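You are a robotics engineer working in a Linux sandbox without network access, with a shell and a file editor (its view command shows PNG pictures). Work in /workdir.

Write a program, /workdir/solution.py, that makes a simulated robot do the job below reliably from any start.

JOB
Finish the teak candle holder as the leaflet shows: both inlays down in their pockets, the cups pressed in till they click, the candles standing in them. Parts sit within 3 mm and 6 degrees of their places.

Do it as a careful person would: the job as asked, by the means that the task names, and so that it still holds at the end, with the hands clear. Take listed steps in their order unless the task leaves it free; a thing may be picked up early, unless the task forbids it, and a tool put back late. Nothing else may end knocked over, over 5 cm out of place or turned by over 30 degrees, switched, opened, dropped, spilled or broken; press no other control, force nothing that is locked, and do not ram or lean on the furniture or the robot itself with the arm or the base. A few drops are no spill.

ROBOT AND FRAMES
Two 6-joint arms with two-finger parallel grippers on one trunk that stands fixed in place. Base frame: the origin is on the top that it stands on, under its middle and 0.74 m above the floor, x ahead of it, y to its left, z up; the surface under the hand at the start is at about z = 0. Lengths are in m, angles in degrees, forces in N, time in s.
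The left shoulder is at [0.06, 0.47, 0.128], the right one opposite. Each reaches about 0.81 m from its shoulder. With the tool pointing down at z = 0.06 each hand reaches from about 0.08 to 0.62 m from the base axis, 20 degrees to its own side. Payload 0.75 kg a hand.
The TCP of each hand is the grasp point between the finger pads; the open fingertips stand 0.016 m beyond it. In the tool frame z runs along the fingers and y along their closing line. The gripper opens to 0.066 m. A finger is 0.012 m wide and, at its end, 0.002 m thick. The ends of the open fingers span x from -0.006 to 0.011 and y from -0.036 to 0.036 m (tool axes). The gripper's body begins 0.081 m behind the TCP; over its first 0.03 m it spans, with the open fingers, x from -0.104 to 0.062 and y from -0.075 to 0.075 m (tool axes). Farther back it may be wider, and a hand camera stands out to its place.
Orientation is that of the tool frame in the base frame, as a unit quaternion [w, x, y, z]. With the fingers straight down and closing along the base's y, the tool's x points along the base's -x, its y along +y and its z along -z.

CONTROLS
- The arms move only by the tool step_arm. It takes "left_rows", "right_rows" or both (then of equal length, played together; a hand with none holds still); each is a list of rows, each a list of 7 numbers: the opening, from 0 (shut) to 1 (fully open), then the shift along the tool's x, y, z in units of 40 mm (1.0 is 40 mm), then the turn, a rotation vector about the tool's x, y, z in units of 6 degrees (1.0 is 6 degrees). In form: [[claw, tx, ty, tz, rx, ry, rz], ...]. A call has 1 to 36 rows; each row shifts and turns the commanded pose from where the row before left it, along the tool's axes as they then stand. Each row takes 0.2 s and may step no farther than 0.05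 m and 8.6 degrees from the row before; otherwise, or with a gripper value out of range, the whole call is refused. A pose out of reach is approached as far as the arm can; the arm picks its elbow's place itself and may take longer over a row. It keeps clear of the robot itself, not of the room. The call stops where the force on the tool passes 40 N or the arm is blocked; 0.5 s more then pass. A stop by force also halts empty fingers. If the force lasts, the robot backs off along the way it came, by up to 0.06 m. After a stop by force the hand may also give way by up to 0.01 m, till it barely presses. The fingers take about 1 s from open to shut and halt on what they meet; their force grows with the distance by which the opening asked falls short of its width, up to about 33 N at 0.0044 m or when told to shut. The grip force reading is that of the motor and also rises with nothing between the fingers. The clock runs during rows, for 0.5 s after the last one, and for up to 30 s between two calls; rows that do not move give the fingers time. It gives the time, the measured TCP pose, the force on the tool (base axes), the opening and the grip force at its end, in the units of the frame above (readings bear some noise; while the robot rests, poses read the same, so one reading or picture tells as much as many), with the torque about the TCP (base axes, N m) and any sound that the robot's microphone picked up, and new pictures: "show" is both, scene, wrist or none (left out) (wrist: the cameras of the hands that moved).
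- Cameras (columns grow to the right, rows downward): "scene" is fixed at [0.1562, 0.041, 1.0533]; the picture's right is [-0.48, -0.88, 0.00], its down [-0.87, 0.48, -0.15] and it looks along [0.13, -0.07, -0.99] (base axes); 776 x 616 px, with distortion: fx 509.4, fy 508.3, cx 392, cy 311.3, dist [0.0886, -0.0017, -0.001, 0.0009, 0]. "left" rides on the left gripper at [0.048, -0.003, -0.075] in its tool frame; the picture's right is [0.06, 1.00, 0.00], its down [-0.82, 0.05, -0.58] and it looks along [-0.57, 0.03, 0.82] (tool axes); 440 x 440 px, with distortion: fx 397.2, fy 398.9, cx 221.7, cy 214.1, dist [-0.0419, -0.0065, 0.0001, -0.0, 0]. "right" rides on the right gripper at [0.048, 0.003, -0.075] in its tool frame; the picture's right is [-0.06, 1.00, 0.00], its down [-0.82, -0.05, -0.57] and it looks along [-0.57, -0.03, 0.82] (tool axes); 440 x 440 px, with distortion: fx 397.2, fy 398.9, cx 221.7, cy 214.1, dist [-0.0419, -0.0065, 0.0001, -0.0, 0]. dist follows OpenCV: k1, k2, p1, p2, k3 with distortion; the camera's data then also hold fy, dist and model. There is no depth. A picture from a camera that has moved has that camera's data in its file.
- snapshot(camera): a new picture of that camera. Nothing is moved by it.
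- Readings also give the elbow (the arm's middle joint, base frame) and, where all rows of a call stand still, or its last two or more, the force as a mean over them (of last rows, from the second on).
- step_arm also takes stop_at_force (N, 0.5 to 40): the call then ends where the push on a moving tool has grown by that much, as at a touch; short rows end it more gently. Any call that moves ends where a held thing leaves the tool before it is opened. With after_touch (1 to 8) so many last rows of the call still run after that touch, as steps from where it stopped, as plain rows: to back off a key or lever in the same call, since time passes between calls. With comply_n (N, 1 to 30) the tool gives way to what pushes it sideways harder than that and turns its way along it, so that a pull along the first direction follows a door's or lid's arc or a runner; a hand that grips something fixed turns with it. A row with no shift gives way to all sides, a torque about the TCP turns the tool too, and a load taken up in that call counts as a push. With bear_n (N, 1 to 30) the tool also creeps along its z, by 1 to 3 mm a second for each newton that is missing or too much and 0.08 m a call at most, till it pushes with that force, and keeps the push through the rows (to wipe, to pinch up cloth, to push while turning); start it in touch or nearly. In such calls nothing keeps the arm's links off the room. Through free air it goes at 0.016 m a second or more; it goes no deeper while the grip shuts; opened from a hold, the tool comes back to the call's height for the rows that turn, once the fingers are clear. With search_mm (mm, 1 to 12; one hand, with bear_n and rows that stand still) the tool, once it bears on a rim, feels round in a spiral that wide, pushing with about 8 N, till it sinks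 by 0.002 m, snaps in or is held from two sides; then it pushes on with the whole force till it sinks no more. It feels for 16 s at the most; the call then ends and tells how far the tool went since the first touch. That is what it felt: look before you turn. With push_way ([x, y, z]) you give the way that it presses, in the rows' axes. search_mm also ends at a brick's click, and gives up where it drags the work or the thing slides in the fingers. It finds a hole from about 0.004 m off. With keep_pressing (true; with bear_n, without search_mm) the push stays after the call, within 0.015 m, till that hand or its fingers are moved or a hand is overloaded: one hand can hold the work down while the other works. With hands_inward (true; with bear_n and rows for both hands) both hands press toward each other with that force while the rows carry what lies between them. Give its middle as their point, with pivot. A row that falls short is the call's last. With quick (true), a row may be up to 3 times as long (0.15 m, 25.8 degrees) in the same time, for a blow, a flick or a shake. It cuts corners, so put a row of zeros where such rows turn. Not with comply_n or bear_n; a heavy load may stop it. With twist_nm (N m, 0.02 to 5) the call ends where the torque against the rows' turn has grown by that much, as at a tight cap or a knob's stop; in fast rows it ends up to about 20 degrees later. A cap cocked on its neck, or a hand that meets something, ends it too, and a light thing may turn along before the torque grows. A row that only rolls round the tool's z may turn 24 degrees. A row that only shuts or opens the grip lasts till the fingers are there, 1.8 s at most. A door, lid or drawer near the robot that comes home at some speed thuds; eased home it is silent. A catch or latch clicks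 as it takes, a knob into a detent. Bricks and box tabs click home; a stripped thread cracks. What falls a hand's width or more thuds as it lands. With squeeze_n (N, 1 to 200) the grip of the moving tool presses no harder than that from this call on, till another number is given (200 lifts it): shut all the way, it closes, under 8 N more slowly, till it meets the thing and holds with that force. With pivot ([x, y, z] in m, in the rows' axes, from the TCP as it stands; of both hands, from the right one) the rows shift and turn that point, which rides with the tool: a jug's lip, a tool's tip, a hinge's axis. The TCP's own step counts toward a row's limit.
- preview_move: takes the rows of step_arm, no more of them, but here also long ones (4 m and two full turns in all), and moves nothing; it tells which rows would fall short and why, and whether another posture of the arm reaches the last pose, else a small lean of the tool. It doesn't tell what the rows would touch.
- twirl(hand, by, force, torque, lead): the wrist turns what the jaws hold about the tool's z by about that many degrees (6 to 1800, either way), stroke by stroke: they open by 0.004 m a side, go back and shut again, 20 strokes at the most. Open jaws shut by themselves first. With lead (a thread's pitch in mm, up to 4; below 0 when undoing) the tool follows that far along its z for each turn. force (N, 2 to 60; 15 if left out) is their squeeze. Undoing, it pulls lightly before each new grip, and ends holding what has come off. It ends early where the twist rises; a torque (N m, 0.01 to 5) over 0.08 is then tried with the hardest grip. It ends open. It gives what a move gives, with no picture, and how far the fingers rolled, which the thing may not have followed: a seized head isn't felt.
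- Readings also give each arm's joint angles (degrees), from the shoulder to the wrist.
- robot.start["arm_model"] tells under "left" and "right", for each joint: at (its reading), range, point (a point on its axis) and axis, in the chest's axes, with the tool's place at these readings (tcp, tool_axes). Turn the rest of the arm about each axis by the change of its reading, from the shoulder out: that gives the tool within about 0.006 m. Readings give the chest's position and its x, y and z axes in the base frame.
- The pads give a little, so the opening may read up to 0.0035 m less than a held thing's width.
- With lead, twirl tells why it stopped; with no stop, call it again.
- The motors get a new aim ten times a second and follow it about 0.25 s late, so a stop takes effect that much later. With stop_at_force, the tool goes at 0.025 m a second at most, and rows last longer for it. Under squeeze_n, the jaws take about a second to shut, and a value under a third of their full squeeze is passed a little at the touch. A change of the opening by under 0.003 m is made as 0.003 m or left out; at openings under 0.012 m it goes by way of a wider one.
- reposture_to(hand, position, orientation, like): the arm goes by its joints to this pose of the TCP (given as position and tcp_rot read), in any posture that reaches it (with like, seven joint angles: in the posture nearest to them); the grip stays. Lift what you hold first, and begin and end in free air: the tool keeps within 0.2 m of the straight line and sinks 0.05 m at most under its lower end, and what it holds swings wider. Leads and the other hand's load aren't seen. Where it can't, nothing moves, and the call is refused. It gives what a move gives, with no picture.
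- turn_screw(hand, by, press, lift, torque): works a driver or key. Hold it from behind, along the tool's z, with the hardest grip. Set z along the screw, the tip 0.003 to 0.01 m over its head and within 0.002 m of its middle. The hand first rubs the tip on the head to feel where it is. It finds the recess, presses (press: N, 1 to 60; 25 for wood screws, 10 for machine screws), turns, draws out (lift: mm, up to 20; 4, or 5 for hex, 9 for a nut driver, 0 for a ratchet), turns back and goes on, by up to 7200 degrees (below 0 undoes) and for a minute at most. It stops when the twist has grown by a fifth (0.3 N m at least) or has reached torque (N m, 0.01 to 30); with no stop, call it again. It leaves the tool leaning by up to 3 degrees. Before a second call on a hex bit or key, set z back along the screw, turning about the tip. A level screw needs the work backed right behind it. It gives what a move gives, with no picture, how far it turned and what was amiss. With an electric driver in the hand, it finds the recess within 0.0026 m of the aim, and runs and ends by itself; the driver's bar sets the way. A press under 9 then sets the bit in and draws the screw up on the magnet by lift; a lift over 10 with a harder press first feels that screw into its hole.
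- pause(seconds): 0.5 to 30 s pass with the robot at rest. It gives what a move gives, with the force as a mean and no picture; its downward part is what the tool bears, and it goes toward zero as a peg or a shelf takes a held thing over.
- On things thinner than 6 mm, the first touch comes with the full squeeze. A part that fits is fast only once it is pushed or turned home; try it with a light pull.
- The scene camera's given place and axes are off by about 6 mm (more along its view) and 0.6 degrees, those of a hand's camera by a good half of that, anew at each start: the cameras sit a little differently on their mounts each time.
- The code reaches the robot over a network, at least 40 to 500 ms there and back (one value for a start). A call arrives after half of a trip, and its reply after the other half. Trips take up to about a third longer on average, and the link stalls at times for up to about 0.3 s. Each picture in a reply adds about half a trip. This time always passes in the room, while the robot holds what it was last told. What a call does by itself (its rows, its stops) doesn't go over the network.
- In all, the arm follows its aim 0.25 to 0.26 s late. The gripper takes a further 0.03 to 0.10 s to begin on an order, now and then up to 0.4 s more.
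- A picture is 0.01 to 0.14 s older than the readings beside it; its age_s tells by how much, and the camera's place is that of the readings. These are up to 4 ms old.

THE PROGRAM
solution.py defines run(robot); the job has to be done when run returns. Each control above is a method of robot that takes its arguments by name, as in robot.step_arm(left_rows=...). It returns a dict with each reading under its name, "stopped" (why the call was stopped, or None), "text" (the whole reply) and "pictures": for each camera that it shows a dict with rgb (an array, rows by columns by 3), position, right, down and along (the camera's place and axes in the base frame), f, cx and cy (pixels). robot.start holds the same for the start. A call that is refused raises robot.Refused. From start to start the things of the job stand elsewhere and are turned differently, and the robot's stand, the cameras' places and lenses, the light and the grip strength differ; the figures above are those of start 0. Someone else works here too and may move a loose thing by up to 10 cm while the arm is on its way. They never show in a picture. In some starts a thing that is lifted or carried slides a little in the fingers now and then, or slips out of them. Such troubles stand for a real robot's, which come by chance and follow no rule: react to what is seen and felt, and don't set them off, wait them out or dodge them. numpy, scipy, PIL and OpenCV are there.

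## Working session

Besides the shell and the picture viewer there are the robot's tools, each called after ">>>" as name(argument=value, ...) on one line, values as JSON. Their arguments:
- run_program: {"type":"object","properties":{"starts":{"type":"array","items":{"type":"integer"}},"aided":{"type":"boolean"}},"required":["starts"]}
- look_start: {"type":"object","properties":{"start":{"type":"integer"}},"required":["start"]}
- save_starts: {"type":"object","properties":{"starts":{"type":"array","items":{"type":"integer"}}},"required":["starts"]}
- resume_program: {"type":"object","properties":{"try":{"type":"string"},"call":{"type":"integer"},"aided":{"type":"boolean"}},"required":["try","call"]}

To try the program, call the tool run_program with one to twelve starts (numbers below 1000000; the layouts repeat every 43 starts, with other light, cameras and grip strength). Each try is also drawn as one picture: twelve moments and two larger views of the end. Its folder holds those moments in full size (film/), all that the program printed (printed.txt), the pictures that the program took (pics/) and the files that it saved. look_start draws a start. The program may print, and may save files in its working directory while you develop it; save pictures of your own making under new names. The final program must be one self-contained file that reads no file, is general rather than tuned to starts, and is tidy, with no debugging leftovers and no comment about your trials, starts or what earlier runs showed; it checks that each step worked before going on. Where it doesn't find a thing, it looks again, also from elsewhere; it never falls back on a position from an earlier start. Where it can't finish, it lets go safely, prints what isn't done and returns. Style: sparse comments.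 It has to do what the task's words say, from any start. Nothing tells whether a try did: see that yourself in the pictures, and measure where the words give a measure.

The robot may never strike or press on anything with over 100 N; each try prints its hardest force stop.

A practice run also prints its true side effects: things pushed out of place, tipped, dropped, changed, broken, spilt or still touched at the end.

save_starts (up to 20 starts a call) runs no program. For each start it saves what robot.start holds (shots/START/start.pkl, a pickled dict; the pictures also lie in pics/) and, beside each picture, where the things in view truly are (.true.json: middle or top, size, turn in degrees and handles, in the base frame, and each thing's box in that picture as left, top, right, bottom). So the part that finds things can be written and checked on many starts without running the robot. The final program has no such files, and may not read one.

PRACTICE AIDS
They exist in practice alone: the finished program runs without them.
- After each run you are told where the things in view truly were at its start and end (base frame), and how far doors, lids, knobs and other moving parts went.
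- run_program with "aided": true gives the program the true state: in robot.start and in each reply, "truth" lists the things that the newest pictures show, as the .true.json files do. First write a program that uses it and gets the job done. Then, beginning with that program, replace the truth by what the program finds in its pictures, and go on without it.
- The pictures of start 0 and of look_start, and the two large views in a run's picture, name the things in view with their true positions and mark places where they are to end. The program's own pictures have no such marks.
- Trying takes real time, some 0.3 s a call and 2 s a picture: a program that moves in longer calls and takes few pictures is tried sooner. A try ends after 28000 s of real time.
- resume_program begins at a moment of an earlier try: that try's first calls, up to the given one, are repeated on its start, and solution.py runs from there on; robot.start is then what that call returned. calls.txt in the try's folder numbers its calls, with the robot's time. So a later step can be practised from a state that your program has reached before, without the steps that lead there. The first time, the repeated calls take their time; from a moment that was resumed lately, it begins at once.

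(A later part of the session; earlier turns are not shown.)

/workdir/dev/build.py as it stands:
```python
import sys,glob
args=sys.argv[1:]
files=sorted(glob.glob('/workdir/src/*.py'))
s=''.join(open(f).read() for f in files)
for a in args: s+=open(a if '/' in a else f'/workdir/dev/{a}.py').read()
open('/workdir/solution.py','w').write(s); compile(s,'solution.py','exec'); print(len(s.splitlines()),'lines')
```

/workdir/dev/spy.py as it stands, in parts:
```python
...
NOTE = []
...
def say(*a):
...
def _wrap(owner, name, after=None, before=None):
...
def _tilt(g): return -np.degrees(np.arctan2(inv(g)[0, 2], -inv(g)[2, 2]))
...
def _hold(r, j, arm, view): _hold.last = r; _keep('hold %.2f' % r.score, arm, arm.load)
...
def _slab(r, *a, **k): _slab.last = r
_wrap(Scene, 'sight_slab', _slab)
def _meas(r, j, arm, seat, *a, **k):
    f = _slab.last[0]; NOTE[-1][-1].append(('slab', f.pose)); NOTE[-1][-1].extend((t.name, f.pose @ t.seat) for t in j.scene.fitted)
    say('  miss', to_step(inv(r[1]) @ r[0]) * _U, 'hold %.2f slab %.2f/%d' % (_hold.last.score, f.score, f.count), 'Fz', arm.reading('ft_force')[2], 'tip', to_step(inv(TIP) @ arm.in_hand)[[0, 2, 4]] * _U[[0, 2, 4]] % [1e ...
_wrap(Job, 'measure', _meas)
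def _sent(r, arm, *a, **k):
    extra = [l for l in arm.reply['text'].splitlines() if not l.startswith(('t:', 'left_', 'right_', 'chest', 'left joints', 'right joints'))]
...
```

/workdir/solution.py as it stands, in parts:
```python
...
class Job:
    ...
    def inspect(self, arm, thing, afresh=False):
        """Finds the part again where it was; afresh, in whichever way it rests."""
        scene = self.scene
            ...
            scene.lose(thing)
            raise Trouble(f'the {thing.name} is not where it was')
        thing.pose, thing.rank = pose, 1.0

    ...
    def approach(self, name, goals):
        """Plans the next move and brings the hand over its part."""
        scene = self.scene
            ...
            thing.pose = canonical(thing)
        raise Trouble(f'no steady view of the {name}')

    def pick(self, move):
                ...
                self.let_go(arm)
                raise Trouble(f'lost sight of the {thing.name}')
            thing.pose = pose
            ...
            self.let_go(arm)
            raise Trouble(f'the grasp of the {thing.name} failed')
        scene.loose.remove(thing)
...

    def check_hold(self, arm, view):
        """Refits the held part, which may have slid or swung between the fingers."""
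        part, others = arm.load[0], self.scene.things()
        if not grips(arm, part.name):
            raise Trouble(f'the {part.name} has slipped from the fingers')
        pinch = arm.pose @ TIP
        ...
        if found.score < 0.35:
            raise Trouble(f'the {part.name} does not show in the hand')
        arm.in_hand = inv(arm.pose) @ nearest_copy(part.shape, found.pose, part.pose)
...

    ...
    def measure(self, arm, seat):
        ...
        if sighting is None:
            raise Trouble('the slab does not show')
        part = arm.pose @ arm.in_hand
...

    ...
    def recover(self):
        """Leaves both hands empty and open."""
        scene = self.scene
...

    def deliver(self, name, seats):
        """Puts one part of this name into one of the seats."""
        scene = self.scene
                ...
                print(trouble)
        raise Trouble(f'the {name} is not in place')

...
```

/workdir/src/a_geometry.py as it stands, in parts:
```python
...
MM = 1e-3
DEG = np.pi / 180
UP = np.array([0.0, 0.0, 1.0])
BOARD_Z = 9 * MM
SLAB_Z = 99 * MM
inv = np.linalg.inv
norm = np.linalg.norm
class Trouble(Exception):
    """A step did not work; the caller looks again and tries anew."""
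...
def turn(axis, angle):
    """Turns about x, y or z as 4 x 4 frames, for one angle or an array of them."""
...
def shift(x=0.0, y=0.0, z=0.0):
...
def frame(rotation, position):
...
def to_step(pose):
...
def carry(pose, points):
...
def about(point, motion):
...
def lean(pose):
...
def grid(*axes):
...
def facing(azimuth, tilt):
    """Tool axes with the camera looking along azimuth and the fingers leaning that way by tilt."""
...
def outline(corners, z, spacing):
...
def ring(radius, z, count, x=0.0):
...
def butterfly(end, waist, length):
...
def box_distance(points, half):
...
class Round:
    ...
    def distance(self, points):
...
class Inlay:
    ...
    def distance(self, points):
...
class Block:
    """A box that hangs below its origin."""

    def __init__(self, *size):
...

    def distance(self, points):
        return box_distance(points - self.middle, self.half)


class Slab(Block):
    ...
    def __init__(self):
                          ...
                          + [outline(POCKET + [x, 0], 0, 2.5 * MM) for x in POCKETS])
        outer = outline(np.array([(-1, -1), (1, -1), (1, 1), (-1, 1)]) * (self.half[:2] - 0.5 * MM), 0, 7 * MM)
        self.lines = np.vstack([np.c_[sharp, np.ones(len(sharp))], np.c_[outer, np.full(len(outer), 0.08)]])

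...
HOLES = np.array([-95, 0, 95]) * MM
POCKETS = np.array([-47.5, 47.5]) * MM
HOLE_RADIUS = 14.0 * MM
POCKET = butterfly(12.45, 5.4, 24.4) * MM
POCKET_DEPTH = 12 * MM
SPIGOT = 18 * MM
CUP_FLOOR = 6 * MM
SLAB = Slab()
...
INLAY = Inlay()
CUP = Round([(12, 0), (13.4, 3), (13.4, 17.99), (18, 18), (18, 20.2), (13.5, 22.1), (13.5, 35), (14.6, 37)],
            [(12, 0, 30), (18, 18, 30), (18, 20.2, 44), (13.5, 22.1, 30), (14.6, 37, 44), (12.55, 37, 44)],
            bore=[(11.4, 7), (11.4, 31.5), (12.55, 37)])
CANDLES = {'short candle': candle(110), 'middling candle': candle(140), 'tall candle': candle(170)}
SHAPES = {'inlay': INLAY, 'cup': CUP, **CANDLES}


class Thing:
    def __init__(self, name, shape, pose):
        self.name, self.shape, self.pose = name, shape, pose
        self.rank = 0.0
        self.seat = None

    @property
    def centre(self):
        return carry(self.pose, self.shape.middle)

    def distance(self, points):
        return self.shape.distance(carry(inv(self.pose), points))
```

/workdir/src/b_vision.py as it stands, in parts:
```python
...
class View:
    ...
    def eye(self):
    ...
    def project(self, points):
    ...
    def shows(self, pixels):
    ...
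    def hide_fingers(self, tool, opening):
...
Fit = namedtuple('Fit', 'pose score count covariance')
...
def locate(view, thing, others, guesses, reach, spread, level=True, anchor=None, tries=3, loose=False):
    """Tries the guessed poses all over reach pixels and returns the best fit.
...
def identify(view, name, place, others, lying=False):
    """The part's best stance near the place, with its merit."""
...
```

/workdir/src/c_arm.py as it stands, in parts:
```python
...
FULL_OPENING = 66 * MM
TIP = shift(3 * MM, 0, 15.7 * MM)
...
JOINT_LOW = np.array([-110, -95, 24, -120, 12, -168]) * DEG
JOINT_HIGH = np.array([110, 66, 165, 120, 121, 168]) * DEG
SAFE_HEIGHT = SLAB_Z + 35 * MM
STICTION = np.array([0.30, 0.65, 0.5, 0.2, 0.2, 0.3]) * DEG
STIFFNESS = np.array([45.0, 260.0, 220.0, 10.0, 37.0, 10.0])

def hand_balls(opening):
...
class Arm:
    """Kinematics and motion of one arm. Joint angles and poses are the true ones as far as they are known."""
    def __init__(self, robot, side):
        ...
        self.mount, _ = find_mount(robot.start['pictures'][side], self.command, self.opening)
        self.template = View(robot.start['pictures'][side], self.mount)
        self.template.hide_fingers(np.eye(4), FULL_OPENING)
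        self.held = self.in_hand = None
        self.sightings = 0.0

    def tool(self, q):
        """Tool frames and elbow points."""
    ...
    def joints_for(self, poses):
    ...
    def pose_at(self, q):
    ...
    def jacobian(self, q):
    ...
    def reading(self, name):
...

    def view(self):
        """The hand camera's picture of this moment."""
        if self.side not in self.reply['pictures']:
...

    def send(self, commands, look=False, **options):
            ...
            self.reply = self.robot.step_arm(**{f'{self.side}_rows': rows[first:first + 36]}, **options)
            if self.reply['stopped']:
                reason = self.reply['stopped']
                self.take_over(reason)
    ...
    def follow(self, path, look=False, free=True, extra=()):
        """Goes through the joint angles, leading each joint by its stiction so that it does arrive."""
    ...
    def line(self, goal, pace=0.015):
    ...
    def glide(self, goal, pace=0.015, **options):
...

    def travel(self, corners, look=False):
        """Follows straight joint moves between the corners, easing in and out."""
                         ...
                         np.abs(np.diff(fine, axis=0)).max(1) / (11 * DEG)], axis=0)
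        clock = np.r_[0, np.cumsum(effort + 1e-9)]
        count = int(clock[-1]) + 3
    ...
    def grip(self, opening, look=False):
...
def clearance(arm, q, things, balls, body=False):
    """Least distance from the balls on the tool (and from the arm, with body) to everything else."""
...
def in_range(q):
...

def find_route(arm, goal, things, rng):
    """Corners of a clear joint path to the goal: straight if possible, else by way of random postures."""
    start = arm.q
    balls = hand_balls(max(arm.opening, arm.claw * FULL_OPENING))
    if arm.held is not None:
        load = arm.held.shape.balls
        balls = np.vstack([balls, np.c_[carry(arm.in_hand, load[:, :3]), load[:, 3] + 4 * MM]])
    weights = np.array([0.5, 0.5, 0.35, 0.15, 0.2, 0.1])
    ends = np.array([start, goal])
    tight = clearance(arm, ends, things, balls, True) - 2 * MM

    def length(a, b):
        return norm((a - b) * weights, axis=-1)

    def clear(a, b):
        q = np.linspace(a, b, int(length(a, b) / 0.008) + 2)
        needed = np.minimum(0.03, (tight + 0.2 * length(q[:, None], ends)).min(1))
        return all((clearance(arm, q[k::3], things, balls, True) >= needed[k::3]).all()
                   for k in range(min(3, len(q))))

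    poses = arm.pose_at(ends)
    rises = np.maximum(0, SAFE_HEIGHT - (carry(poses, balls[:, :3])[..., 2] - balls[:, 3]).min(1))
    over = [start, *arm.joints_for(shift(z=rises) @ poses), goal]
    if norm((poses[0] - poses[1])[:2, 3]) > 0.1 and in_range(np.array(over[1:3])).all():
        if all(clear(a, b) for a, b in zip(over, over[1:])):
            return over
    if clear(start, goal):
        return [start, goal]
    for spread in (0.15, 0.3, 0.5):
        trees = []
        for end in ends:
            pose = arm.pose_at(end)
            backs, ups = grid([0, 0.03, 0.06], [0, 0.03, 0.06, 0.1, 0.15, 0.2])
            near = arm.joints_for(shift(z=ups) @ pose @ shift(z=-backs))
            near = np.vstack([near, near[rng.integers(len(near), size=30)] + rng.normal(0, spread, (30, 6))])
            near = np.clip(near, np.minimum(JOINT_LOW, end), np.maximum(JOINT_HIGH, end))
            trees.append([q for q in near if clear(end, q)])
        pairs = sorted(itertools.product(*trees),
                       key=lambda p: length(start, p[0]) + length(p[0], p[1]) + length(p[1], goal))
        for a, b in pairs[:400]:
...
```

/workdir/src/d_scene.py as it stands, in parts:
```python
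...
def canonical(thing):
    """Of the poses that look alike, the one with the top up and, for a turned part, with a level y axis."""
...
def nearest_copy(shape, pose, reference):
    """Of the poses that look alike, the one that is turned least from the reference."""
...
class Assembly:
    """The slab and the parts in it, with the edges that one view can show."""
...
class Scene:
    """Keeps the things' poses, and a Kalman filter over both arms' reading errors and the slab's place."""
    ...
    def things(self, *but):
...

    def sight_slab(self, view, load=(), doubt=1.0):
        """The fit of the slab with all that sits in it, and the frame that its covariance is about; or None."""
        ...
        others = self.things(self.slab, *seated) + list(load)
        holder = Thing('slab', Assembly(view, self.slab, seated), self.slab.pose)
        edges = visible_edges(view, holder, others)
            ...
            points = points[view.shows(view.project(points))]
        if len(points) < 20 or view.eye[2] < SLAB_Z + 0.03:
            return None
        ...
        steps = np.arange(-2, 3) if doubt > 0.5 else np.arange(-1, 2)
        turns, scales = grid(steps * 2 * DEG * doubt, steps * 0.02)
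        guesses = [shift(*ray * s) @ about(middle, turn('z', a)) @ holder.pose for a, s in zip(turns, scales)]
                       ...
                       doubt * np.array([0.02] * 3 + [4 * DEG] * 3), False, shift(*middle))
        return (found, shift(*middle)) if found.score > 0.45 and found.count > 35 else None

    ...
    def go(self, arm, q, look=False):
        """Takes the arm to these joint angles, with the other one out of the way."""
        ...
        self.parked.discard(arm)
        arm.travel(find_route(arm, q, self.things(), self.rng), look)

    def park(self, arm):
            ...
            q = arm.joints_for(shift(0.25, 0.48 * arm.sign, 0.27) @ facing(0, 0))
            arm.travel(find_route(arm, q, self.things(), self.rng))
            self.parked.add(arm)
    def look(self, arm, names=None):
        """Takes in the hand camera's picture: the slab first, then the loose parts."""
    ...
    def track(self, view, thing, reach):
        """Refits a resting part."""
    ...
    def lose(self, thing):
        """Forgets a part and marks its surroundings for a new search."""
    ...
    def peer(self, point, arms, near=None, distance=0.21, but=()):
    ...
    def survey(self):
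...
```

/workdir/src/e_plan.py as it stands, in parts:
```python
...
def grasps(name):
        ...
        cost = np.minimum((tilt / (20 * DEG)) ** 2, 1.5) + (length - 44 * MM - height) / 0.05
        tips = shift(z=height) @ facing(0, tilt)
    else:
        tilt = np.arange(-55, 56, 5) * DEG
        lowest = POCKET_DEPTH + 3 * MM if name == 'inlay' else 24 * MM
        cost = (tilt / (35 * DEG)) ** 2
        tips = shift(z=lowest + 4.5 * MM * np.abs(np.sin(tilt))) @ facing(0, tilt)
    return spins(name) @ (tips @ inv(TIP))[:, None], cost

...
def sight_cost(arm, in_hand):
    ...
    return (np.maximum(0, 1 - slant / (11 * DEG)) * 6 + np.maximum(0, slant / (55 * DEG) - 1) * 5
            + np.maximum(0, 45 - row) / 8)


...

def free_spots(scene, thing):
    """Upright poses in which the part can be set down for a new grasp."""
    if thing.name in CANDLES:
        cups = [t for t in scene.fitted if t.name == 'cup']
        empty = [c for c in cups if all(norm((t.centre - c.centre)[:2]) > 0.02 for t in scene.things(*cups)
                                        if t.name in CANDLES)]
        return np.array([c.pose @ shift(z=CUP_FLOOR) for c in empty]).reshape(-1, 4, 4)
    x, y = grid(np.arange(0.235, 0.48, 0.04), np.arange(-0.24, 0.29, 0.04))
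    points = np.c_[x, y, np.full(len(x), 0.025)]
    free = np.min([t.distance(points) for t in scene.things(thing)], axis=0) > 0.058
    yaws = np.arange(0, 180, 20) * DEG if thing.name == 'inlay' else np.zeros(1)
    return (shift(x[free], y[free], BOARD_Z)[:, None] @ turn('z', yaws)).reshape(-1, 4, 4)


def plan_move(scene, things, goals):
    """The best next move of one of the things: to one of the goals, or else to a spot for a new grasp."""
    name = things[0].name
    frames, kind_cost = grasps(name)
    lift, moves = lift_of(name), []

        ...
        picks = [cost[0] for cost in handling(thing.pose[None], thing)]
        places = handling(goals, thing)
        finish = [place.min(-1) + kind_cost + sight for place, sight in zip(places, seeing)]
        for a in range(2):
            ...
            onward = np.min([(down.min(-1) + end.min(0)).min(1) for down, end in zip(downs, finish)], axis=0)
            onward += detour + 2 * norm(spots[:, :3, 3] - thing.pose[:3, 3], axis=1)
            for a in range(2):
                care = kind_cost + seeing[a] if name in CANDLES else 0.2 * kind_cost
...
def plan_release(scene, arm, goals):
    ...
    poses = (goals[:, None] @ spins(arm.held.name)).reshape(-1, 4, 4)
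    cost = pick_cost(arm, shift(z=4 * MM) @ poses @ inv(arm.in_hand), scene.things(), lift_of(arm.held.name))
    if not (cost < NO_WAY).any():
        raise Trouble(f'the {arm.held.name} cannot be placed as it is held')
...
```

```bash
cd /workdir
python3 - <<'E'
import re
def sub(path, old, new, n=1):
    s=open(path).read()
    assert s.count(old)>=1, (path, old)
    assert n==0 or s.count(old)==n, (path, old, s.count(old))
    open(path,'w').write(s.replace(old,new))
A='src/a_geometry.py'
sub(A,'''    """A box that hangs below its origin."""
''','''    """A box with rounded edges that hangs below its origin."""
    rounding = 1.8 * MM
''')
sub(A,'return box_distance(points - self.middle, self.half)','return box_distance(points - self.middle, self.half - self.rounding) - self.rounding')
sub(A,'''        outer = outline(np.array([(-1, -1), (1, -1), (1, 1), (-1, 1)]) * (self.half[:2] - 0.5 * MM), 0, 7 * MM)
''','''        corners = np.array([(-1, -1), (1, -1), (1, 1), (-1, 1)]) * (self.half[:2] - 0.5 * MM)
        outer = outline(corners, -0.6 * MM, 7 * MM)
''')
sub(A,'HOLE_RADIUS = 14.0 * MM','HOLE_RADIUS = 13.95 * MM')
sub(A,'butterfly(12.45, 5.4, 24.4)','butterfly(12.4, 5.3, 24.4)')
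sub(A,'''SHAPES = {'inlay': INLAY, 'cup': CUP, **CANDLES}
''','''SHAPES = {'inlay': INLAY, 'cup': CUP, **CANDLES}
# By family of parts: the seats in the slab's frame, how deep they are, and the width between the fingers.
SEATS = {'inlay': shift(POCKETS, 0, -POCKET_DEPTH), 'cup': shift(HOLES, 0, -SPIGOT),
         'candle': shift(HOLES, 0, CUP_FLOOR - SPIGOT)}
DEPTHS = {'inlay': POCKET_DEPTH, 'cup': SPIGOT, 'candle': CUP.height - CUP_FLOOR}
WIDTHS = {'inlay': 47 * MM, 'cup': 26.5 * MM, 'candle': 20 * MM}


def family(name):
    return name.split()[-1]
''')

C='src/c_arm.py'
sub(C,'''STIFFNESS = np''','''RUN_UP = np.array([0.5, 0.5, 0.5, 1.2, 1.0, 1.2]) * DEG
STIFFNESS = np''')
sub(C,'''        self.template = View(robot.start['pictures'][side], self.mount)
        self.template.hide_fingers(np.eye(4), FULL_OPENING)
        self.held = self.in_hand = None
        self.sightings = 0.0
''','''        self.template = self.blank_view(FULL_OPENING)
        self.held = self.in_hand = None
        self.sightings = 0.0
        self.clicks = 0

    def blank_view(self, opening):
        """The hand camera's view in the tool's frame."""
        view = View(self.robot.start['pictures'][self.side], self.mount)
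        view.hide_fingers(np.eye(4), opening)
        return view
''')
sub(C,'''    def view(self):
''','''    @property
    def balls(self):
        balls = hand_balls(max(self.opening, self.claw * FULL_OPENING))
        if self.held is None:
            return balls
        load = self.held.shape.balls
        return np.vstack([balls, np.c_[carry(self.in_hand, load[:, :3]), load[:, 3] + 4 * MM]])

    def view(self):
''')
sub(C,'''            if self.reply['stopped']:
''','''            self.clicks += any(sound in str(self.reply.get('heard')) for sound in ('snap', 'click'))
            if self.reply['stopped']:
''')
s=open(C).read()
a=s.index('    def travel(self'); b=s.index('        clock = np.r_[0, np.cumsum')
s=s[:a]+'''    def run_up(self, goal):
        """Joint motions that lead down onto the goal and are all long enough to take up the friction."""
        high, low = self.joints_for(shift(z=[0.01, 0]) @ goal)
        ways = np.array(list(itertools.product((-1, 1), repeat=6)))
        runs = ways[(ways * (low - high) > -0.1 * DEG).all(1)] * np.maximum(np.abs(low - high), RUN_UP)
        return runs[norm(runs @ self.jacobian(low)[:3].T + 0.011 * UP, axis=1).argmin()]

    def land(self, goal, run_up, gain, sink=0.0):
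        """Rises and comes down on the goal by the same run-up each time, learning what that misses by.

        With sink, the held part goes on down by that much, and its foot counts where it came to rest.
        """
        q, low = self.joints_for(shift(z=[0, -sink]) @ goal)
        path = [*self.line(shift(z=0.01) @ goal), *(q - run_up * s for s in (1, 1, 0.7, 0.45, 0.25, 0.1, 0, 0))]
        if sink:
            onward = np.where((low - q) * run_up > 0, low - q, 0)
            path += [q + onward * s for s in (0.25, 0.5, 0.75, 1, 1)]
        self.follow(path, look=True, free=False)
        if sink:
            part, wanted = self.pose @ self.in_hand, goal @ self.in_hand
            twist = to_step(wanted @ inv(part))[5]
            goal = shift(*(wanted - part)[:2, 3]) @ about(part[:3, 3], turn('z', twist)) @ self.pose
        self.sag = self.sag + gain * np.clip(self.joints_for(goal) - self.q, -1.5 * DEG, 1.5 * DEG)

    def push(self, force, sway=0.0):
        """Presses the fingertips down with this force, which circles sideways by sway."""
        q = self.q
        slopes = self.jacobian(q)
        lever = self.pose[:3, :3] @ TIP[:3, 3]
        forces = [-force * UP * share for share in (0.5, 0.8, 1)]
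        if sway:
            forces += [sway * side - force * UP for side in ring(1, 0, 8)[np.arange(11) % 8, :3]]
        self.follow([q], look=True, free=False,
                    extra=[np.r_[f, np.cross(lever, f)] @ slopes / STIFFNESS for f in forces + [-force * UP]])

    def relax(self):
        self.follow([self.q], free=False)

    def travel(self, corners, things, look=False):
        """Follows straight joint moves between the corners, easing in and out and slowing near things."""
        fine = np.vstack([np.linspace(a, b, 60) for a, b in zip(corners, corners[1:])])
        poses = self.tool(fine)[0]
        turns = Rotation.from_matrix(np.swapaxes(poses[:-1, :3, :3], 1, 2) @ poses[1:, :3, :3]).magnitude()
        effort = np.max([norm(np.diff(poses[:, :3, 3], axis=0), axis=1) / 0.036, turns / (7.8 * DEG),
                         np.abs(np.diff(fine, axis=0)).max(1) / (11 * DEG)], axis=0)
        effort /= np.clip(clearance(self, fine[1:], things, self.balls, True) / 0.035, 0.3, 1)
'''+s[b:]
a=s.index('def find_route')
s=s[:a]+'''def find_route(arm, goal, things, rng):
    """Corners of a clear joint path to the goal: straight if possible, else by way of random postures."""
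    start, balls = arm.q, arm.balls
    weights = np.array([0.5, 0.5, 0.35, 0.15, 0.2, 0.1])
    ends = np.array([start, goal])
    poses = arm.pose_at(ends)
    tight = clearance(arm, ends, things, balls, True) - 2 * MM

    def length(a, b):
        return norm((a - b) * weights, axis=-1)

    def clear(a, b, margin):
        q = np.linspace(a, b, int(length(a, b) / 0.008) + 2)
        needed = np.minimum(margin, (tight + 6 * margin * length(q[:, None], ends)).min(1))
        return all((clearance(arm, q[k::3], things, balls, True) >= needed[k::3]).all()
                   for k in range(min(3, len(q))))

    rises = np.maximum(0, SAFE_HEIGHT - (carry(poses, balls[:, :3])[..., 2] - balls[:, 3]).min(1))
    over = [start, *arm.joints_for(shift(z=rises) @ poses), goal]
    if norm((poses[0] - poses[1])[:2, 3]) > 0.1 and in_range(np.array(over[1:3])).all():
        if all(clear(a, b, 0.03) for a, b in zip(over, over[1:])):
            return over
    for margin, spread in ((0.03, 0.15), (0.03, 0.35), (0.018, 0.25), (0.018, 0.5), (0.009, 0.3), (0.009, 0.6)):
        if clear(start, goal, margin):
            return [start, goal]
        trees = []
        for end, pose in zip(ends, poses):
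            backs, ups = grid([0, 0.03, 0.06], [0, 0.03, 0.06, 0.1, 0.15, 0.2])
            near = arm.joints_for(shift(z=ups) @ pose @ shift(z=-backs))
            near = np.vstack([near, near[rng.integers(len(near), size=30)] + rng.normal(0, spread, (30, 6))])
            near = np.clip(near, np.minimum(JOINT_LOW, end), np.maximum(JOINT_HIGH, end))
            trees.append([q for q in near if clear(end, q, margin)])
        pairs = sorted(itertools.product(*trees),
                       key=lambda p: length(start, p[0]) + length(p[0], p[1]) + length(p[1], goal))
        for a, b in pairs[:300]:
            if clear(a, b, margin):
                return [start, a, b, goal]
    raise Trouble(f'no clear way for the {arm.side} arm')
'''
open(C,'w').write(s)

D='src/d_scene.py'
sub(D,'def sight_slab(self, view, load=(), doubt=1.0):','def sight_slab(self, view, load=(), doubt=1.0, pose=None):')
sub(D,'''Assembly(view, self.slab, seated), self.slab.pose)''','''Assembly(view, self.slab, seated), self.slab.pose if pose is None else pose)''')
sub(D,'''        if len(points) < 20 or view.eye[2] < SLAB_Z + 0.03:''','''        least = 35 if pose is None else 15
        if len(points) < least / 2 or view.eye[2] < SLAB_Z + 0.03:''')
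sub(D,'steps * 0.02)','steps * min(0.02, 0.08 * doubt))')
sub(D,'found.count > 35 else None','found.count > least else None')
sub(D,'''        arm.travel(find_route(arm, q, self.things(), self.rng), look)''','''        arm.travel(find_route(arm, q, self.things(), self.rng), self.things(), look)''')
sub(D,'''            arm.travel(find_route(arm, q, self.things(), self.rng))''','''            arm.travel(find_route(arm, q, self.things(), self.rng), self.things())''')

P='src/e_plan.py'
sub(P,'''        tips = shift(z=height) @ facing(0, tilt)
''','')
sub(P,'''        lowest = POCKET_DEPTH + 3 * MM if name == 'inlay' else 24 * MM
        cost = (tilt / (35 * DEG)) ** 2
        tips = shift(z=lowest + 4.5 * MM * np.abs(np.sin(tilt))) @ facing(0, tilt)
''','''        height = (POCKET_DEPTH + 3 * MM if name == 'inlay' else 24 * MM) + 4.5 * MM * np.abs(np.sin(tilt))
        cost = (tilt / (35 * DEG)) ** 2
    tips = shift(5 * MM * np.sin(tilt), 0, height) @ facing(0, tilt)
''')
sub(P,'''            + np.maximum(0, 45 - row) / 8)
''','''            + np.maximum(0, 45 - row) / 8 + NO_WAY * (row < 12))


def place_cost(scene, arm, tools, thing):
    """The cost of putting the part down with the tool so; over the slab, its holes should show."""
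    cost = pick_cost(arm, tools, scene.things(thing), lift_of(thing.name))
    over = (cost < NO_WAY) & (scene.slab.distance(tools[..., :3, 3] * [1, 1, 0] + 0.05 * UP) < 0)
    if over.any():
        view = arm.blank_view(WIDTHS[family(thing.name)])
        marks = carry(scene.slab.pose, SLAB.lines[SLAB.lines[:, 6] == 1][::4, :3])
        raised = shift(z=DEPTHS[family(thing.name)]) @ tools[over]
        shown = view.shows(view.project(carry(inv(raised), marks))).sum(1)
        cost[over] += 2 * np.maximum(0, 1 - shown / 22) ** 2
    return cost
''')
s=open(P).read()
a=s.index('def free_spots'); b=s.index('def plan_move')
s=s[:a]+'''def free_spots(scene, thing):
    """Upright poses in which the part can be set down for a new grasp: on the board, or a candle in a cup."""
    x, y = grid(np.arange(0.235, 0.48, 0.04), np.arange(-0.24, 0.29, 0.04))
    points = np.c_[x, y, np.full(len(x), 0.025)]
    free = np.min([t.distance(points) for t in scene.things(thing)], axis=0) > 0.058
    yaws = np.arange(0, 180, 20) * DEG if thing.name == 'inlay' else np.zeros(1)
    spots = (shift(x[free], y[free], BOARD_Z)[:, None] @ turn('z', yaws)).reshape(-1, 4, 4)
    if thing.name not in CANDLES:
        return spots
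    cups = scene.slab.pose @ SEATS['candle']
    taken = [any(norm((t.pose - cup)[:3, 3]) < 0.02 for t in scene.things() if t.name in CANDLES) for cup in cups]
    return np.vstack([cups[~np.array(taken)], spots[::2]])


def toppling_cost(name, spots):
    return 6.0 * (name in CANDLES) * (spots[:, 2, 3] < SLAB_Z / 2)


'''+s[b:]
open(P,'w').write(s)
sub(P,'''        places = handling(goals, thing)
''','''        places = [place_cost(scene, arm, goals[:, None, None] @ frames, thing) for arm in scene.arms]
''')
sub(P,'''            onward += detour + 2 * norm(spots[:, :3, 3] - thing.pose[:3, 3], axis=1)
''','''            onward += detour + 2 * norm(spots[:, :3, 3] - thing.pose[:3, 3], axis=1) + toppling_cost(name, spots)
''')
sub(P,'''    cost = pick_cost(arm, shift(z=4 * MM) @ poses @ inv(arm.in_hand), scene.things(), lift_of(arm.held.name))
''','''    cost = place_cost(scene, arm, shift(z=4 * MM) @ poses @ inv(arm.in_hand), arm.held)
    cost += toppling_cost(arm.held.name, poses)
''')
E
cat > src/f_task.py <<'E'


# ---------------------------------------------------------------- the job

def angle_between(a, b):
    return norm(to_step(inv(a) @ b)[3:])


def grips(arm, name):
    return abs(arm.opening - WIDTHS[family(name)]) < 4 * MM


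class Job:
    def __init__(self, robot):
        self.scene = Scene(robot)
        self.sighted = None

    # ---- picking up

    def inspect(self, arm, thing, afresh=False):
        """Finds the part again where it was; afresh, in whichever way it rests."""
        scene = self.scene
        view = scene.look(arm, None if afresh else ())
        if thing.name in CANDLES or not afresh:
            pose = scene.track(view, thing, 0.014)
        else:
            found, merit = identify(view, thing.name, thing.centre * [1, 1, 0], scene.things(thing))
            pose = nearest_copy(thing.shape, found.pose, thing.pose) if found and merit > 0.3 else None
        if pose is None or thing not in scene.loose:
            scene.lose(thing)
            raise Trouble(f'the {thing.name} is not where it was')
        thing.pose, thing.rank = pose, 1.0

    def examine(self, thing, arms, near=None):
        arm = self.scene.peer(thing.centre, arms, near, 0.19 + thing.shape.span, [thing])
        self.inspect(arm, thing, afresh=True)
        thing.pose = canonical(thing)

    def approach(self, name, goals):
        """Plans the next move and brings the hand over its part."""
        scene = self.scene
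        for thing in [t for t in scene.loose if t.name == name]:
            if thing in scene.loose and thing.rank < 1 and lean(thing.pose) > 10 * DEG:
                self.examine(thing, scene.arms)
        move = plan_move(scene, [t for t in scene.loose if t.name == name], goals)
        arm, thing = move.arm, move.thing
        self.examine(thing, [arm], arm.joints_for(thing.pose @ move.grasp))
        for _ in range(3):
            move = plan_move(scene, [thing], goals)
            arm, before = move.arm, thing.pose
            scene.go(arm, arm.joints_for(thing.pose @ move.grasp @ shift(z=-HOVER)), look=True)
            self.inspect(arm, thing)
            cost = pick_cost(arm, (thing.pose @ move.grasp)[None], scene.things(thing), lift_of(name))[0]
            if angle_between(before, thing.pose) < 12 * DEG and cost < NO_WAY:
                return move
            thing.pose = canonical(thing)
        raise Trouble(f'no steady view of the {name}')

    def pick(self, move):
        arm, thing, scene = move.arm, move.thing, self.scene
        arm.glide(thing.pose @ move.grasp @ shift(z=-20 * MM), look=True)
        run_up = arm.run_up(thing.pose @ move.grasp)
        for attempt in range(5):
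            pose = scene.track(arm.view(), thing, 6 * MM)
            if pose is None:
                self.let_go(arm)
                raise Trouble(f'lost sight of the {thing.name}')
            thing.pose = pose
            miss = to_step(inv(pose @ move.grasp) @ arm.pose)
            if attempt == 4 or (np.abs(miss[:3]) < np.array([1.3, 1.5, 1.2]) * MM).all():
                break
            arm.land(pose @ move.grasp, run_up, 0.6 if attempt else 1)
        arm.grip(0)
        arm.grip(0)
        if not grips(arm, thing.name):
            self.let_go(arm)
            raise Trouble(f'the grasp of the {thing.name} failed')
        scene.loose.remove(thing)
        arm.held, arm.in_hand, thing.seat = thing, inv(arm.pose) @ thing.pose, None
        arm.in_hand[1, 3] -= carry(arm.in_hand, (move.grasp @ TIP)[:3, 3])[1]
        arm.glide(shift(z=lift_of(thing.name)) @ arm.pose, pace=0.01, look=True)
        self.check_hold(arm, arm.view())

    def check_hold(self, arm, view):
        """Refits the held part, which may have slid or swung between the fingers."""
        part, others = arm.load[0], self.scene.things()
        if not grips(arm, part.name):
            raise Trouble(f'the {part.name} has slipped from the fingers')
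        pinch = arm.pose @ TIP
        spread = np.array([3 * MM, 1 * MM, 2 * MM, 2 * DEG, 4 * DEG, 2 * DEG])
        reach = 0.004 * view.focal[0] / norm(part.centre - view.eye)
        found = locate(view, part, others, [part.pose], reach, spread, False, pinch)
        if found.score < 0.55:
            swings, drops = grid(np.arange(-30, 31, 5) * DEG, np.array([-4, 0, 4, 8]) * MM)
            guesses = shift(z=-drops) @ pinch @ turn('y', swings) @ inv(pinch) @ part.pose
            wider = locate(view, part, others, guesses, 2 * reach, spread, False, pinch, tries=6, loose=True)
            found = max(found, wider, key=explained)
        if found.score < 0.35:
            raise Trouble(f'the {part.name} does not show in the hand')
        arm.in_hand = inv(arm.pose) @ nearest_copy(part.shape, found.pose, part.pose)
        return found

    def let_go(self, arm):
        arm.relax()
        arm.grip(FULL_OPENING)
        arm.grip(FULL_OPENING)
        arm.held = None
        arm.glide(arm.pose @ shift(z=-HOVER), look=True)

    # ---- putting down

    def carry_to(self, arm, goal, height):
        self.scene.go(arm, arm.joints_for(shift(z=height) @ goal @ inv(arm.in_hand)), look=True)
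        self.check_hold(arm, arm.view())

    def set_down(self, arm, spots):
        thing, slab = arm.held, self.scene.slab
        goal = plan_release(self.scene, arm, spots)
        if goal[2, 3] > SLAB_Z / 2:
            seat = min(SEATS['candle'], key=lambda seat: norm((slab.pose @ seat - goal)[:3, 3]))
            self.insert(arm, seat)
            thing.seat, goal = seat, slab.pose @ seat
        else:
            self.carry_to(arm, goal, 25 * MM)
            arm.glide(shift(z=5 * MM) @ goal @ inv(arm.in_hand), pace=0.008)
            arm.glide(shift(z=-2.5 * MM) @ goal @ inv(arm.in_hand), pace=0.003, free=False)
        thing.pose = goal
        self.scene.loose.append(thing)
        self.let_go(arm)

    def measure(self, arm, seat):
        """The pose of the held part's seat and the part's height above it, as one picture shows them."""
        view, scene = arm.view(), self.scene
        self.check_hold(arm, view)
        sighting = scene.sight_slab(view, arm.load, 0.25 if self.sighted is None else 0.08, self.sighted)
        if sighting is None and self.sighted is None:
            raise Trouble('the slab does not show')
        slab = self.sighted if sighting is None else sighting[0].pose
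        if self.sighted is None or sighting and sighting[0].count > 70:
            self.sighted = slab
        part = arm.pose @ arm.in_hand
        home = nearest_copy(arm.held.shape, slab @ seat, part)
        return home, (inv(home) @ part)[2, 3]

    def lower(self, arm, seat, height):
        """Lets a part that has entered its seat down as far as it goes easily; returns the height that is left."""
        stalls = 0
        for _ in range(8):
            if stalls and arm.held.name not in CANDLES:
                arm.push(7, sway=3)
            else:
                arm.glide(shift(z=-min(height + 4 * MM, 10 * MM)) @ arm.pose, pace=0.003, look=True, free=False)
            before, (_, height) = height, self.measure(arm, seat)
            stalls = stalls + 1 if before - height < 0.7 * MM else 0
            if height < (2.5 if arm.held.name == 'cup' else 1) * MM or stalls == 2:
                break
        return height

    def insert(self, arm, seat):
        """Dabs the held part's foot at the mouth of its seat till it enters, and lets it down."""
        scene, name = self.scene, arm.held.name
        depth = DEPTHS[family(name)]
        self.carry_to(arm, plan_release(scene, arm, (scene.slab.pose @ seat)[None]), depth + 22 * MM)
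        scene.look(arm, names=())
        self.sighted = None
        home, _ = self.measure(arm, seat)
        run_up = arm.run_up(shift(z=depth) @ home @ inv(arm.in_hand))
        arm.land(shift(z=depth + 6 * MM) @ home @ inv(arm.in_hand), run_up, 1)
        home, _ = self.measure(arm, seat)
        for attempt in range(24):
            wander = scene.rng.normal(0, 0.04 * MM * max(0, attempt - 4), 2)
            arm.land(shift(*wander, depth + 3 * MM) @ home @ inv(arm.in_hand), run_up, 0.6, sink=8 * MM)
            home, height = self.measure(arm, seat)
            if height < depth - 2.5 * MM:
                if self.lower(arm, seat, height) < (depth - 12 * MM if name in CANDLES else 4 * MM):
                    return
        raise Trouble(f'the {name} does not go in')

    def press(self, arm):
        """Pushes the cup down, harder each time, till it clicks."""
        clicks, force = arm.clicks, 18
        for attempt in range(6):
            try:
                arm.push(force, sway=2.5 * (attempt > 1))
            except Trouble:
                force -= 8
            if arm.clicks > clicks:
                return
            force += np.clip(35 - norm(arm.reading('ft_force')), 0, 6)
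        raise Trouble('the cup does not click')

    def fit_in(self, arm, seat):
        thing = arm.held
        self.insert(arm, seat)
        if thing.name == 'cup':
            self.press(arm)
        elif thing.name == 'inlay':
            arm.push(8)
        thing.seat, thing.pose = seat, self.scene.slab.pose @ seat
        self.scene.fitted.append(thing)
        self.scene.outstanding[thing.name] -= 1
        self.let_go(arm)

    def recover(self):
        """Leaves both hands empty and open."""
        scene = self.scene
        for arm in scene.arms:
            thing = arm.held
            if thing is not None and grips(arm, thing.name):
                arm.glide(shift(z=lift_of(thing.name)) @ arm.pose, pace=0.008)
                self.set_down(arm, free_spots(scene, thing))
            elif thing is not None:
                thing.pose = arm.load[0].pose
                scene.lose(thing)
                self.let_go(arm)

    def deliver(self, name, seats):
        """Puts one part of this name into one of the seats."""
        scene = self.scene
        for _ in range(8):
            try:
                self.recover()
                scene.find(name)
                move = self.approach(name, scene.slab.pose @ np.array(seats))
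                self.pick(move)
                if move.final is None:
                    self.set_down(move.arm, move.goal[None])
                else:
                    self.fit_in(move.arm, seats[move.final])
                    return seats.pop(move.final)
            except Trouble as trouble:
                print(trouble)
        raise Trouble(f'the {name} is not in place')

    def run(self):
        scene = self.scene
        scene.survey()
        for name in ('inlay', 'cup'):
            seats = list(SEATS[name])
            while seats:
                self.deliver(name, seats)
        sockets = dict(zip(CANDLES, SEATS['candle']))
        shoulder = carry(inv(scene.slab.pose), scene.arms[1].shoulder)
        for name in sorted(sockets, key=lambda n: -norm(sockets[n][:3, 3] - shoulder)):
            self.deliver(name, [sockets[name]])
        for arm in scene.arms:
            scene.park(arm)


def run(robot):
    Job(robot).run()
E
python3 - <<'E'
s=open('/workdir/dev/spy.py').read()
a=s.index('def _meas'); b=s.index("_wrap(Job, 'measure'")
s=s[:a]+'''def _meas(r, j, arm, seat, *a, **k):
    f = _slab.last[0] if _slab.last else Fit(j.sighted, 0, 0, 0); NOTE[-1][-1].append(('slab', f.pose)); NOTE[-1][-1].extend((t.name, f.pose @ t.seat) for t in j.scene.fitted)
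    say('  miss', to_step(inv(r[0]) @ arm.pose @ arm.in_hand) * _U, 'hold %.2f slab %.2f/%d' % (_hold.last.score, f.score, f.count), 'Fz', arm.reading('ft_force')[2], 'tip', (inv(TIP) @ arm.in_hand)[:3, 3] * 1e3, '%.1f' % _tilt(inv(arm.in_hand)))
_wrap(Arm, 'push', lambda r, arm, f, sway=0: say('  push', '%.0f' % f, sway, np.array(arm.reading('ft_force'))))
'''+s[b:]
open('/workdir/dev/spy.py','w').write(s)
E
time python3 dev/t_plan.py
```

```text
 0 | L+10:0.5 L+30:2.1 | R+0:0.0 L+5:0.1 R+10:1.6 | R-15:3.1 | R+0:0.1 | R+0:0.1  3s
 1 | L+0>2.1 R+0:0.0 L-15>2.2 R+15:0.3 | L+15:0.5 R+30:1.0 L+0>2.1 R+0:0.0 | R-60:4.0 | R+7:1.0 | R+0:0.4  10s
 2 | L+15:0.6 R-10:1.6 | L+5:0.1 L+25:0.9 L-50>3.2 R+0:0.2 | R-15:3.5 | R+0:0.2 | R+0:0.4  6s
 3 | L+20:0.8 XXX| R+10:0.2 L+10:0.1 L+35:3.1 | R+7:1.4 | R+0:0.4 | R+0:0.8  8s
 4 | L+10:0.2 L+30:1.6 | L+0:0.0 L+20:0.5 L+0>2.5 R+10:0.5 | R-67:4.4 | R-52:2.5 | R+7:1.9  5s
 5 | L+15:0.8 L+0>2.1 R+10:0.3 | L+10:0.3 L+20:0.9 L+0>2.1 R+5:0.3 | R+7:1.4 | R+0:0.0 | R+0:0.0  9s
 6 | L+0>2.0 R+5:0.2 L+0>2.1 R+5:0.2 | R+10:0.2 L+20:1.9 L+25:2.3 | R-15:3.2 | R+0:0.2 | R+0:0.0  10s
 7 | R+25:1.0 L+55>3.8 R+0:0.1 | L+15:1.5 L+20:1.6 L+20:1.7 | R+0>7.2 R-52:2.6 | R-52:2.5 | R+0:0.4  6s
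 8 | R+20:1.0 L+55>4.8 R+30:1.5 | R+30:1.3 L+0>1.9 R-10:0.2 L+40:2.3 | R-67:4.6 | R+0:0.1 | R+0:0.6  17s
 9 | L+20:1.1 L+15>2.5 R+10:0.5 | L+15:0.3 R+5:0.3 L+35:1.8 | R+7>7.9 R-52:2.7 | R-52:3.0 | R+7:1.7  7s
10 | R+20:0.7 L+30:1.8 | L+15:0.4 L+5>1.9 R+5:0.2 L+0>2.3 R+15:0.5 | R-67:4.8 | R+15:2.2 | R+7:1.3  11s
11 | L+0:0.2 L+10:1.3 | L+0:0.1 L+0:0.1 L-5:0.7 | R-60:4.0 | R-7:1.7 | R+0:0.5  3s
12 | L+15:0.4 L+35:2.1 | L+5:0.0 L+25:0.9 L+0>1.8 R+0:0.2 | R+0:0.2 | R+0:0.0 | R+0:0.5  7s
13 | L+10:0.2 L+30:1.7 | L+0:0.1 R+5:0.3 L+0>2.1 R+0:0.2 | R-67:5.0 | R+0:0.8 | R+0:0.5  7s
14 | L+0:0.3 L-5:0.4 | L+0:0.1 L+0:0.2 L-5:0.4 | R-60:4.3 | R-52:2.5 | R+7:1.7  3s
15 | L+0>2.1 R+0:0.1 L+0>2.5 R+15:0.4 | R+15:0.5 R+30:1.6 L+0>2.3 R-5:0.2 | R-67:4.4 | R+0:0.1 | R+0:0.3  19s
16 | L+5:0.2 L+25:1.5 | L+0:0.0 L+15:0.5 R+0:1.7 | R-15:3.7 | R+0:0.3 | R+0:0.4  2s
17 | L+5:0.1 L+25:1.4 | L+0:0.0 L+15:0.4 L+55>3.1 R+0:0.2 | R-15:3.8 | R+7:1.0 | R+0:1.2  5s
18 | L+5:0.2 L+0:0.3 | L+0:0.1 L+0:0.2 L+5:0.3 | R-60:4.2 | R-52:2.7 | R-60:3.2  2s
19 | L+0>1.9 R+0:0.1 L+0>2.5 R+15:0.5 | L+35:1.8 L+0>2.0 R-5:0.1 L+0>2.4 R+0:0.4 | R+7:2.0 | R+0:0.2 | R+0:0.0  24s
20 | L-10:0.7 L+30:2.3 | L+5:0.2 L+20:0.8 L-30>2.9 R+10:0.2 | R+7>8.1 L-45:2.7 | R-52:3.0 | R+7:1.7  16s
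21 | R+20:0.9 L+30:2.0 | L+15:0.5 L+25:2.0 L+0>2.0 R+5:0.4 | R+0:1.5 | R+0:0.0 | R+0:0.0  7s
22 | L+0:0.2 XXX| L+0:0.1 L+0:0.1 L+15:0.4 | R-60:2.7 | R-7:1.8 | R+7:0.5  6s
23 | L+0:0.2 L+0:0.3 | L+0:0.1 L+0:0.2 L+0:0.3 | R-67:4.6 | R-45:3.1 | R+7:2.1  3s
24 | L+15:0.6 R+30:1.7 | L+5:0.1 R+10:0.3 L+25:1.1 | R+7>8.0 R-52:2.7 | R-52:2.8 | R+7:1.7  4s
25 | L+10:0.4 L+30:3.3 | L+5:0.1 L+20:0.7 R+25:1.2 | R+7:1.6 | ?| R-7:0.9  4s
26 | L+5:0.3 L+25:2.6 | L+0:0.0 L+15:0.3 L-40>2.8 R+0:0.1 | R-52:4.4 | R+15:1.5 | R+7:1.2  11s
27 | L+0>1.8 R+0:0.1 L+0>2.1 R+10:0.2 | R+30:1.0 L+15:1.3 L+20:1.5 | R-60:4.0 | R+7:0.9 | R+0:0.4  6s
28 | L+15:0.5 L+0>1.9 R+5:0.2 | L+10:0.1 L+30:1.2 L-35>3.8 R-10:0.6 | R+0:0.2 | R+0:0.0 | R+0:0.0  9s
29 | L+30:1.8 ?| R+10:0.4 L+20:0.4 R+25:1.0 | R+0:0.2 | R+0:0.0 | R-60:2.6  2s
30 | L+0:0.2 L+15:0.7 | L+0:0.1 L+5:0.3 R+20:0.6 | R-60:3.9 | R+7:0.6 | R+0:0.0  3s
31 | L+5:0.4 L+25:1.6 | L+0:0.1 R-5:0.2 L-10:2.4 | R+0>7.1 R-52:2.6 | R+0:0.4 | R+0:0.0  6s
32 | L+0:0.3 L-10:0.9 | L+0:0.1 L+10:0.3 L+15:1.3 | R-60:4.4 | R-52:2.5 | R+7:1.6  3s
33 | L+5:0.2 L+25:1.2 | L+0:0.1 L+10:0.4 L+35:2.1 | R-67:4.4 | R+7:0.9 | R+0:0.4  2s
34 | L+25:1.5 L+0>2.3 R+0:0.1 | R+0:0.1 L+15:0.3 R+15:0.5 | XXX| R+0:0.0 | R-7:1.1  8s
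35 | L+10:0.4 L+30:1.9 | L+5:0.1 L+20:0.6 L+0>2.1 R+10:0.4 | R+0:0.1 | R+0:0.2 | R+0:0.0  7s
36 | L-10:0.8 L+25:2.0 | L+10:0.3 L+15:0.6 L+20:2.0 | R+7:1.0 | R+0:0.1 | R+0:0.0  4s
37 | L+20:1.0 L+35:2.7 | R+10:0.3 L+10:0.4 L+25:2.5 | R-15:3.0 | R+7:0.5 | R+0:0.2  8s
38 | L+5:0.2 L+20:1.0 | L+0:0.1 L+10:0.2 L+25:1.9 | R+15:2.4 | R+7:0.6 | R+0:0.0  2s
39 | R+0:1.0 L+0>2.0 R+0:0.2 | R+10:0.2 L+25:1.0 L+5>2.2 R+0:0.3 | R+0:1.2 | R+0:0.0 | R+0:0.0  9s
40 | L+5:0.3 XXX| L+0:0.1 L+15:0.3 R+25:1.1 | R+0>6.5 L+15:1.6 | R+7:0.8 | R+0:0.1  6s
41 | L+0:0.3 L+20:1.1 | L+0:0.1 L+10:0.2 L+0>2.1 R+0:0.2 | R-60:3.9 | R+7:0.8 | R+0:0.0  4s
42 | L+0:0.2 L-45>3.6 L+15:0.4 | L+0:0.1 L+5:0.1 L+35:2.9 | R-60:2.8 | R-52:2.5 | R-52:2.5  8s
real	2m40.996s
user	5m4.499s
sys	0m7.320s
```

```bash
cd /workdir && python3 dev/build.py spy shim
```

```text
1756 lines
```

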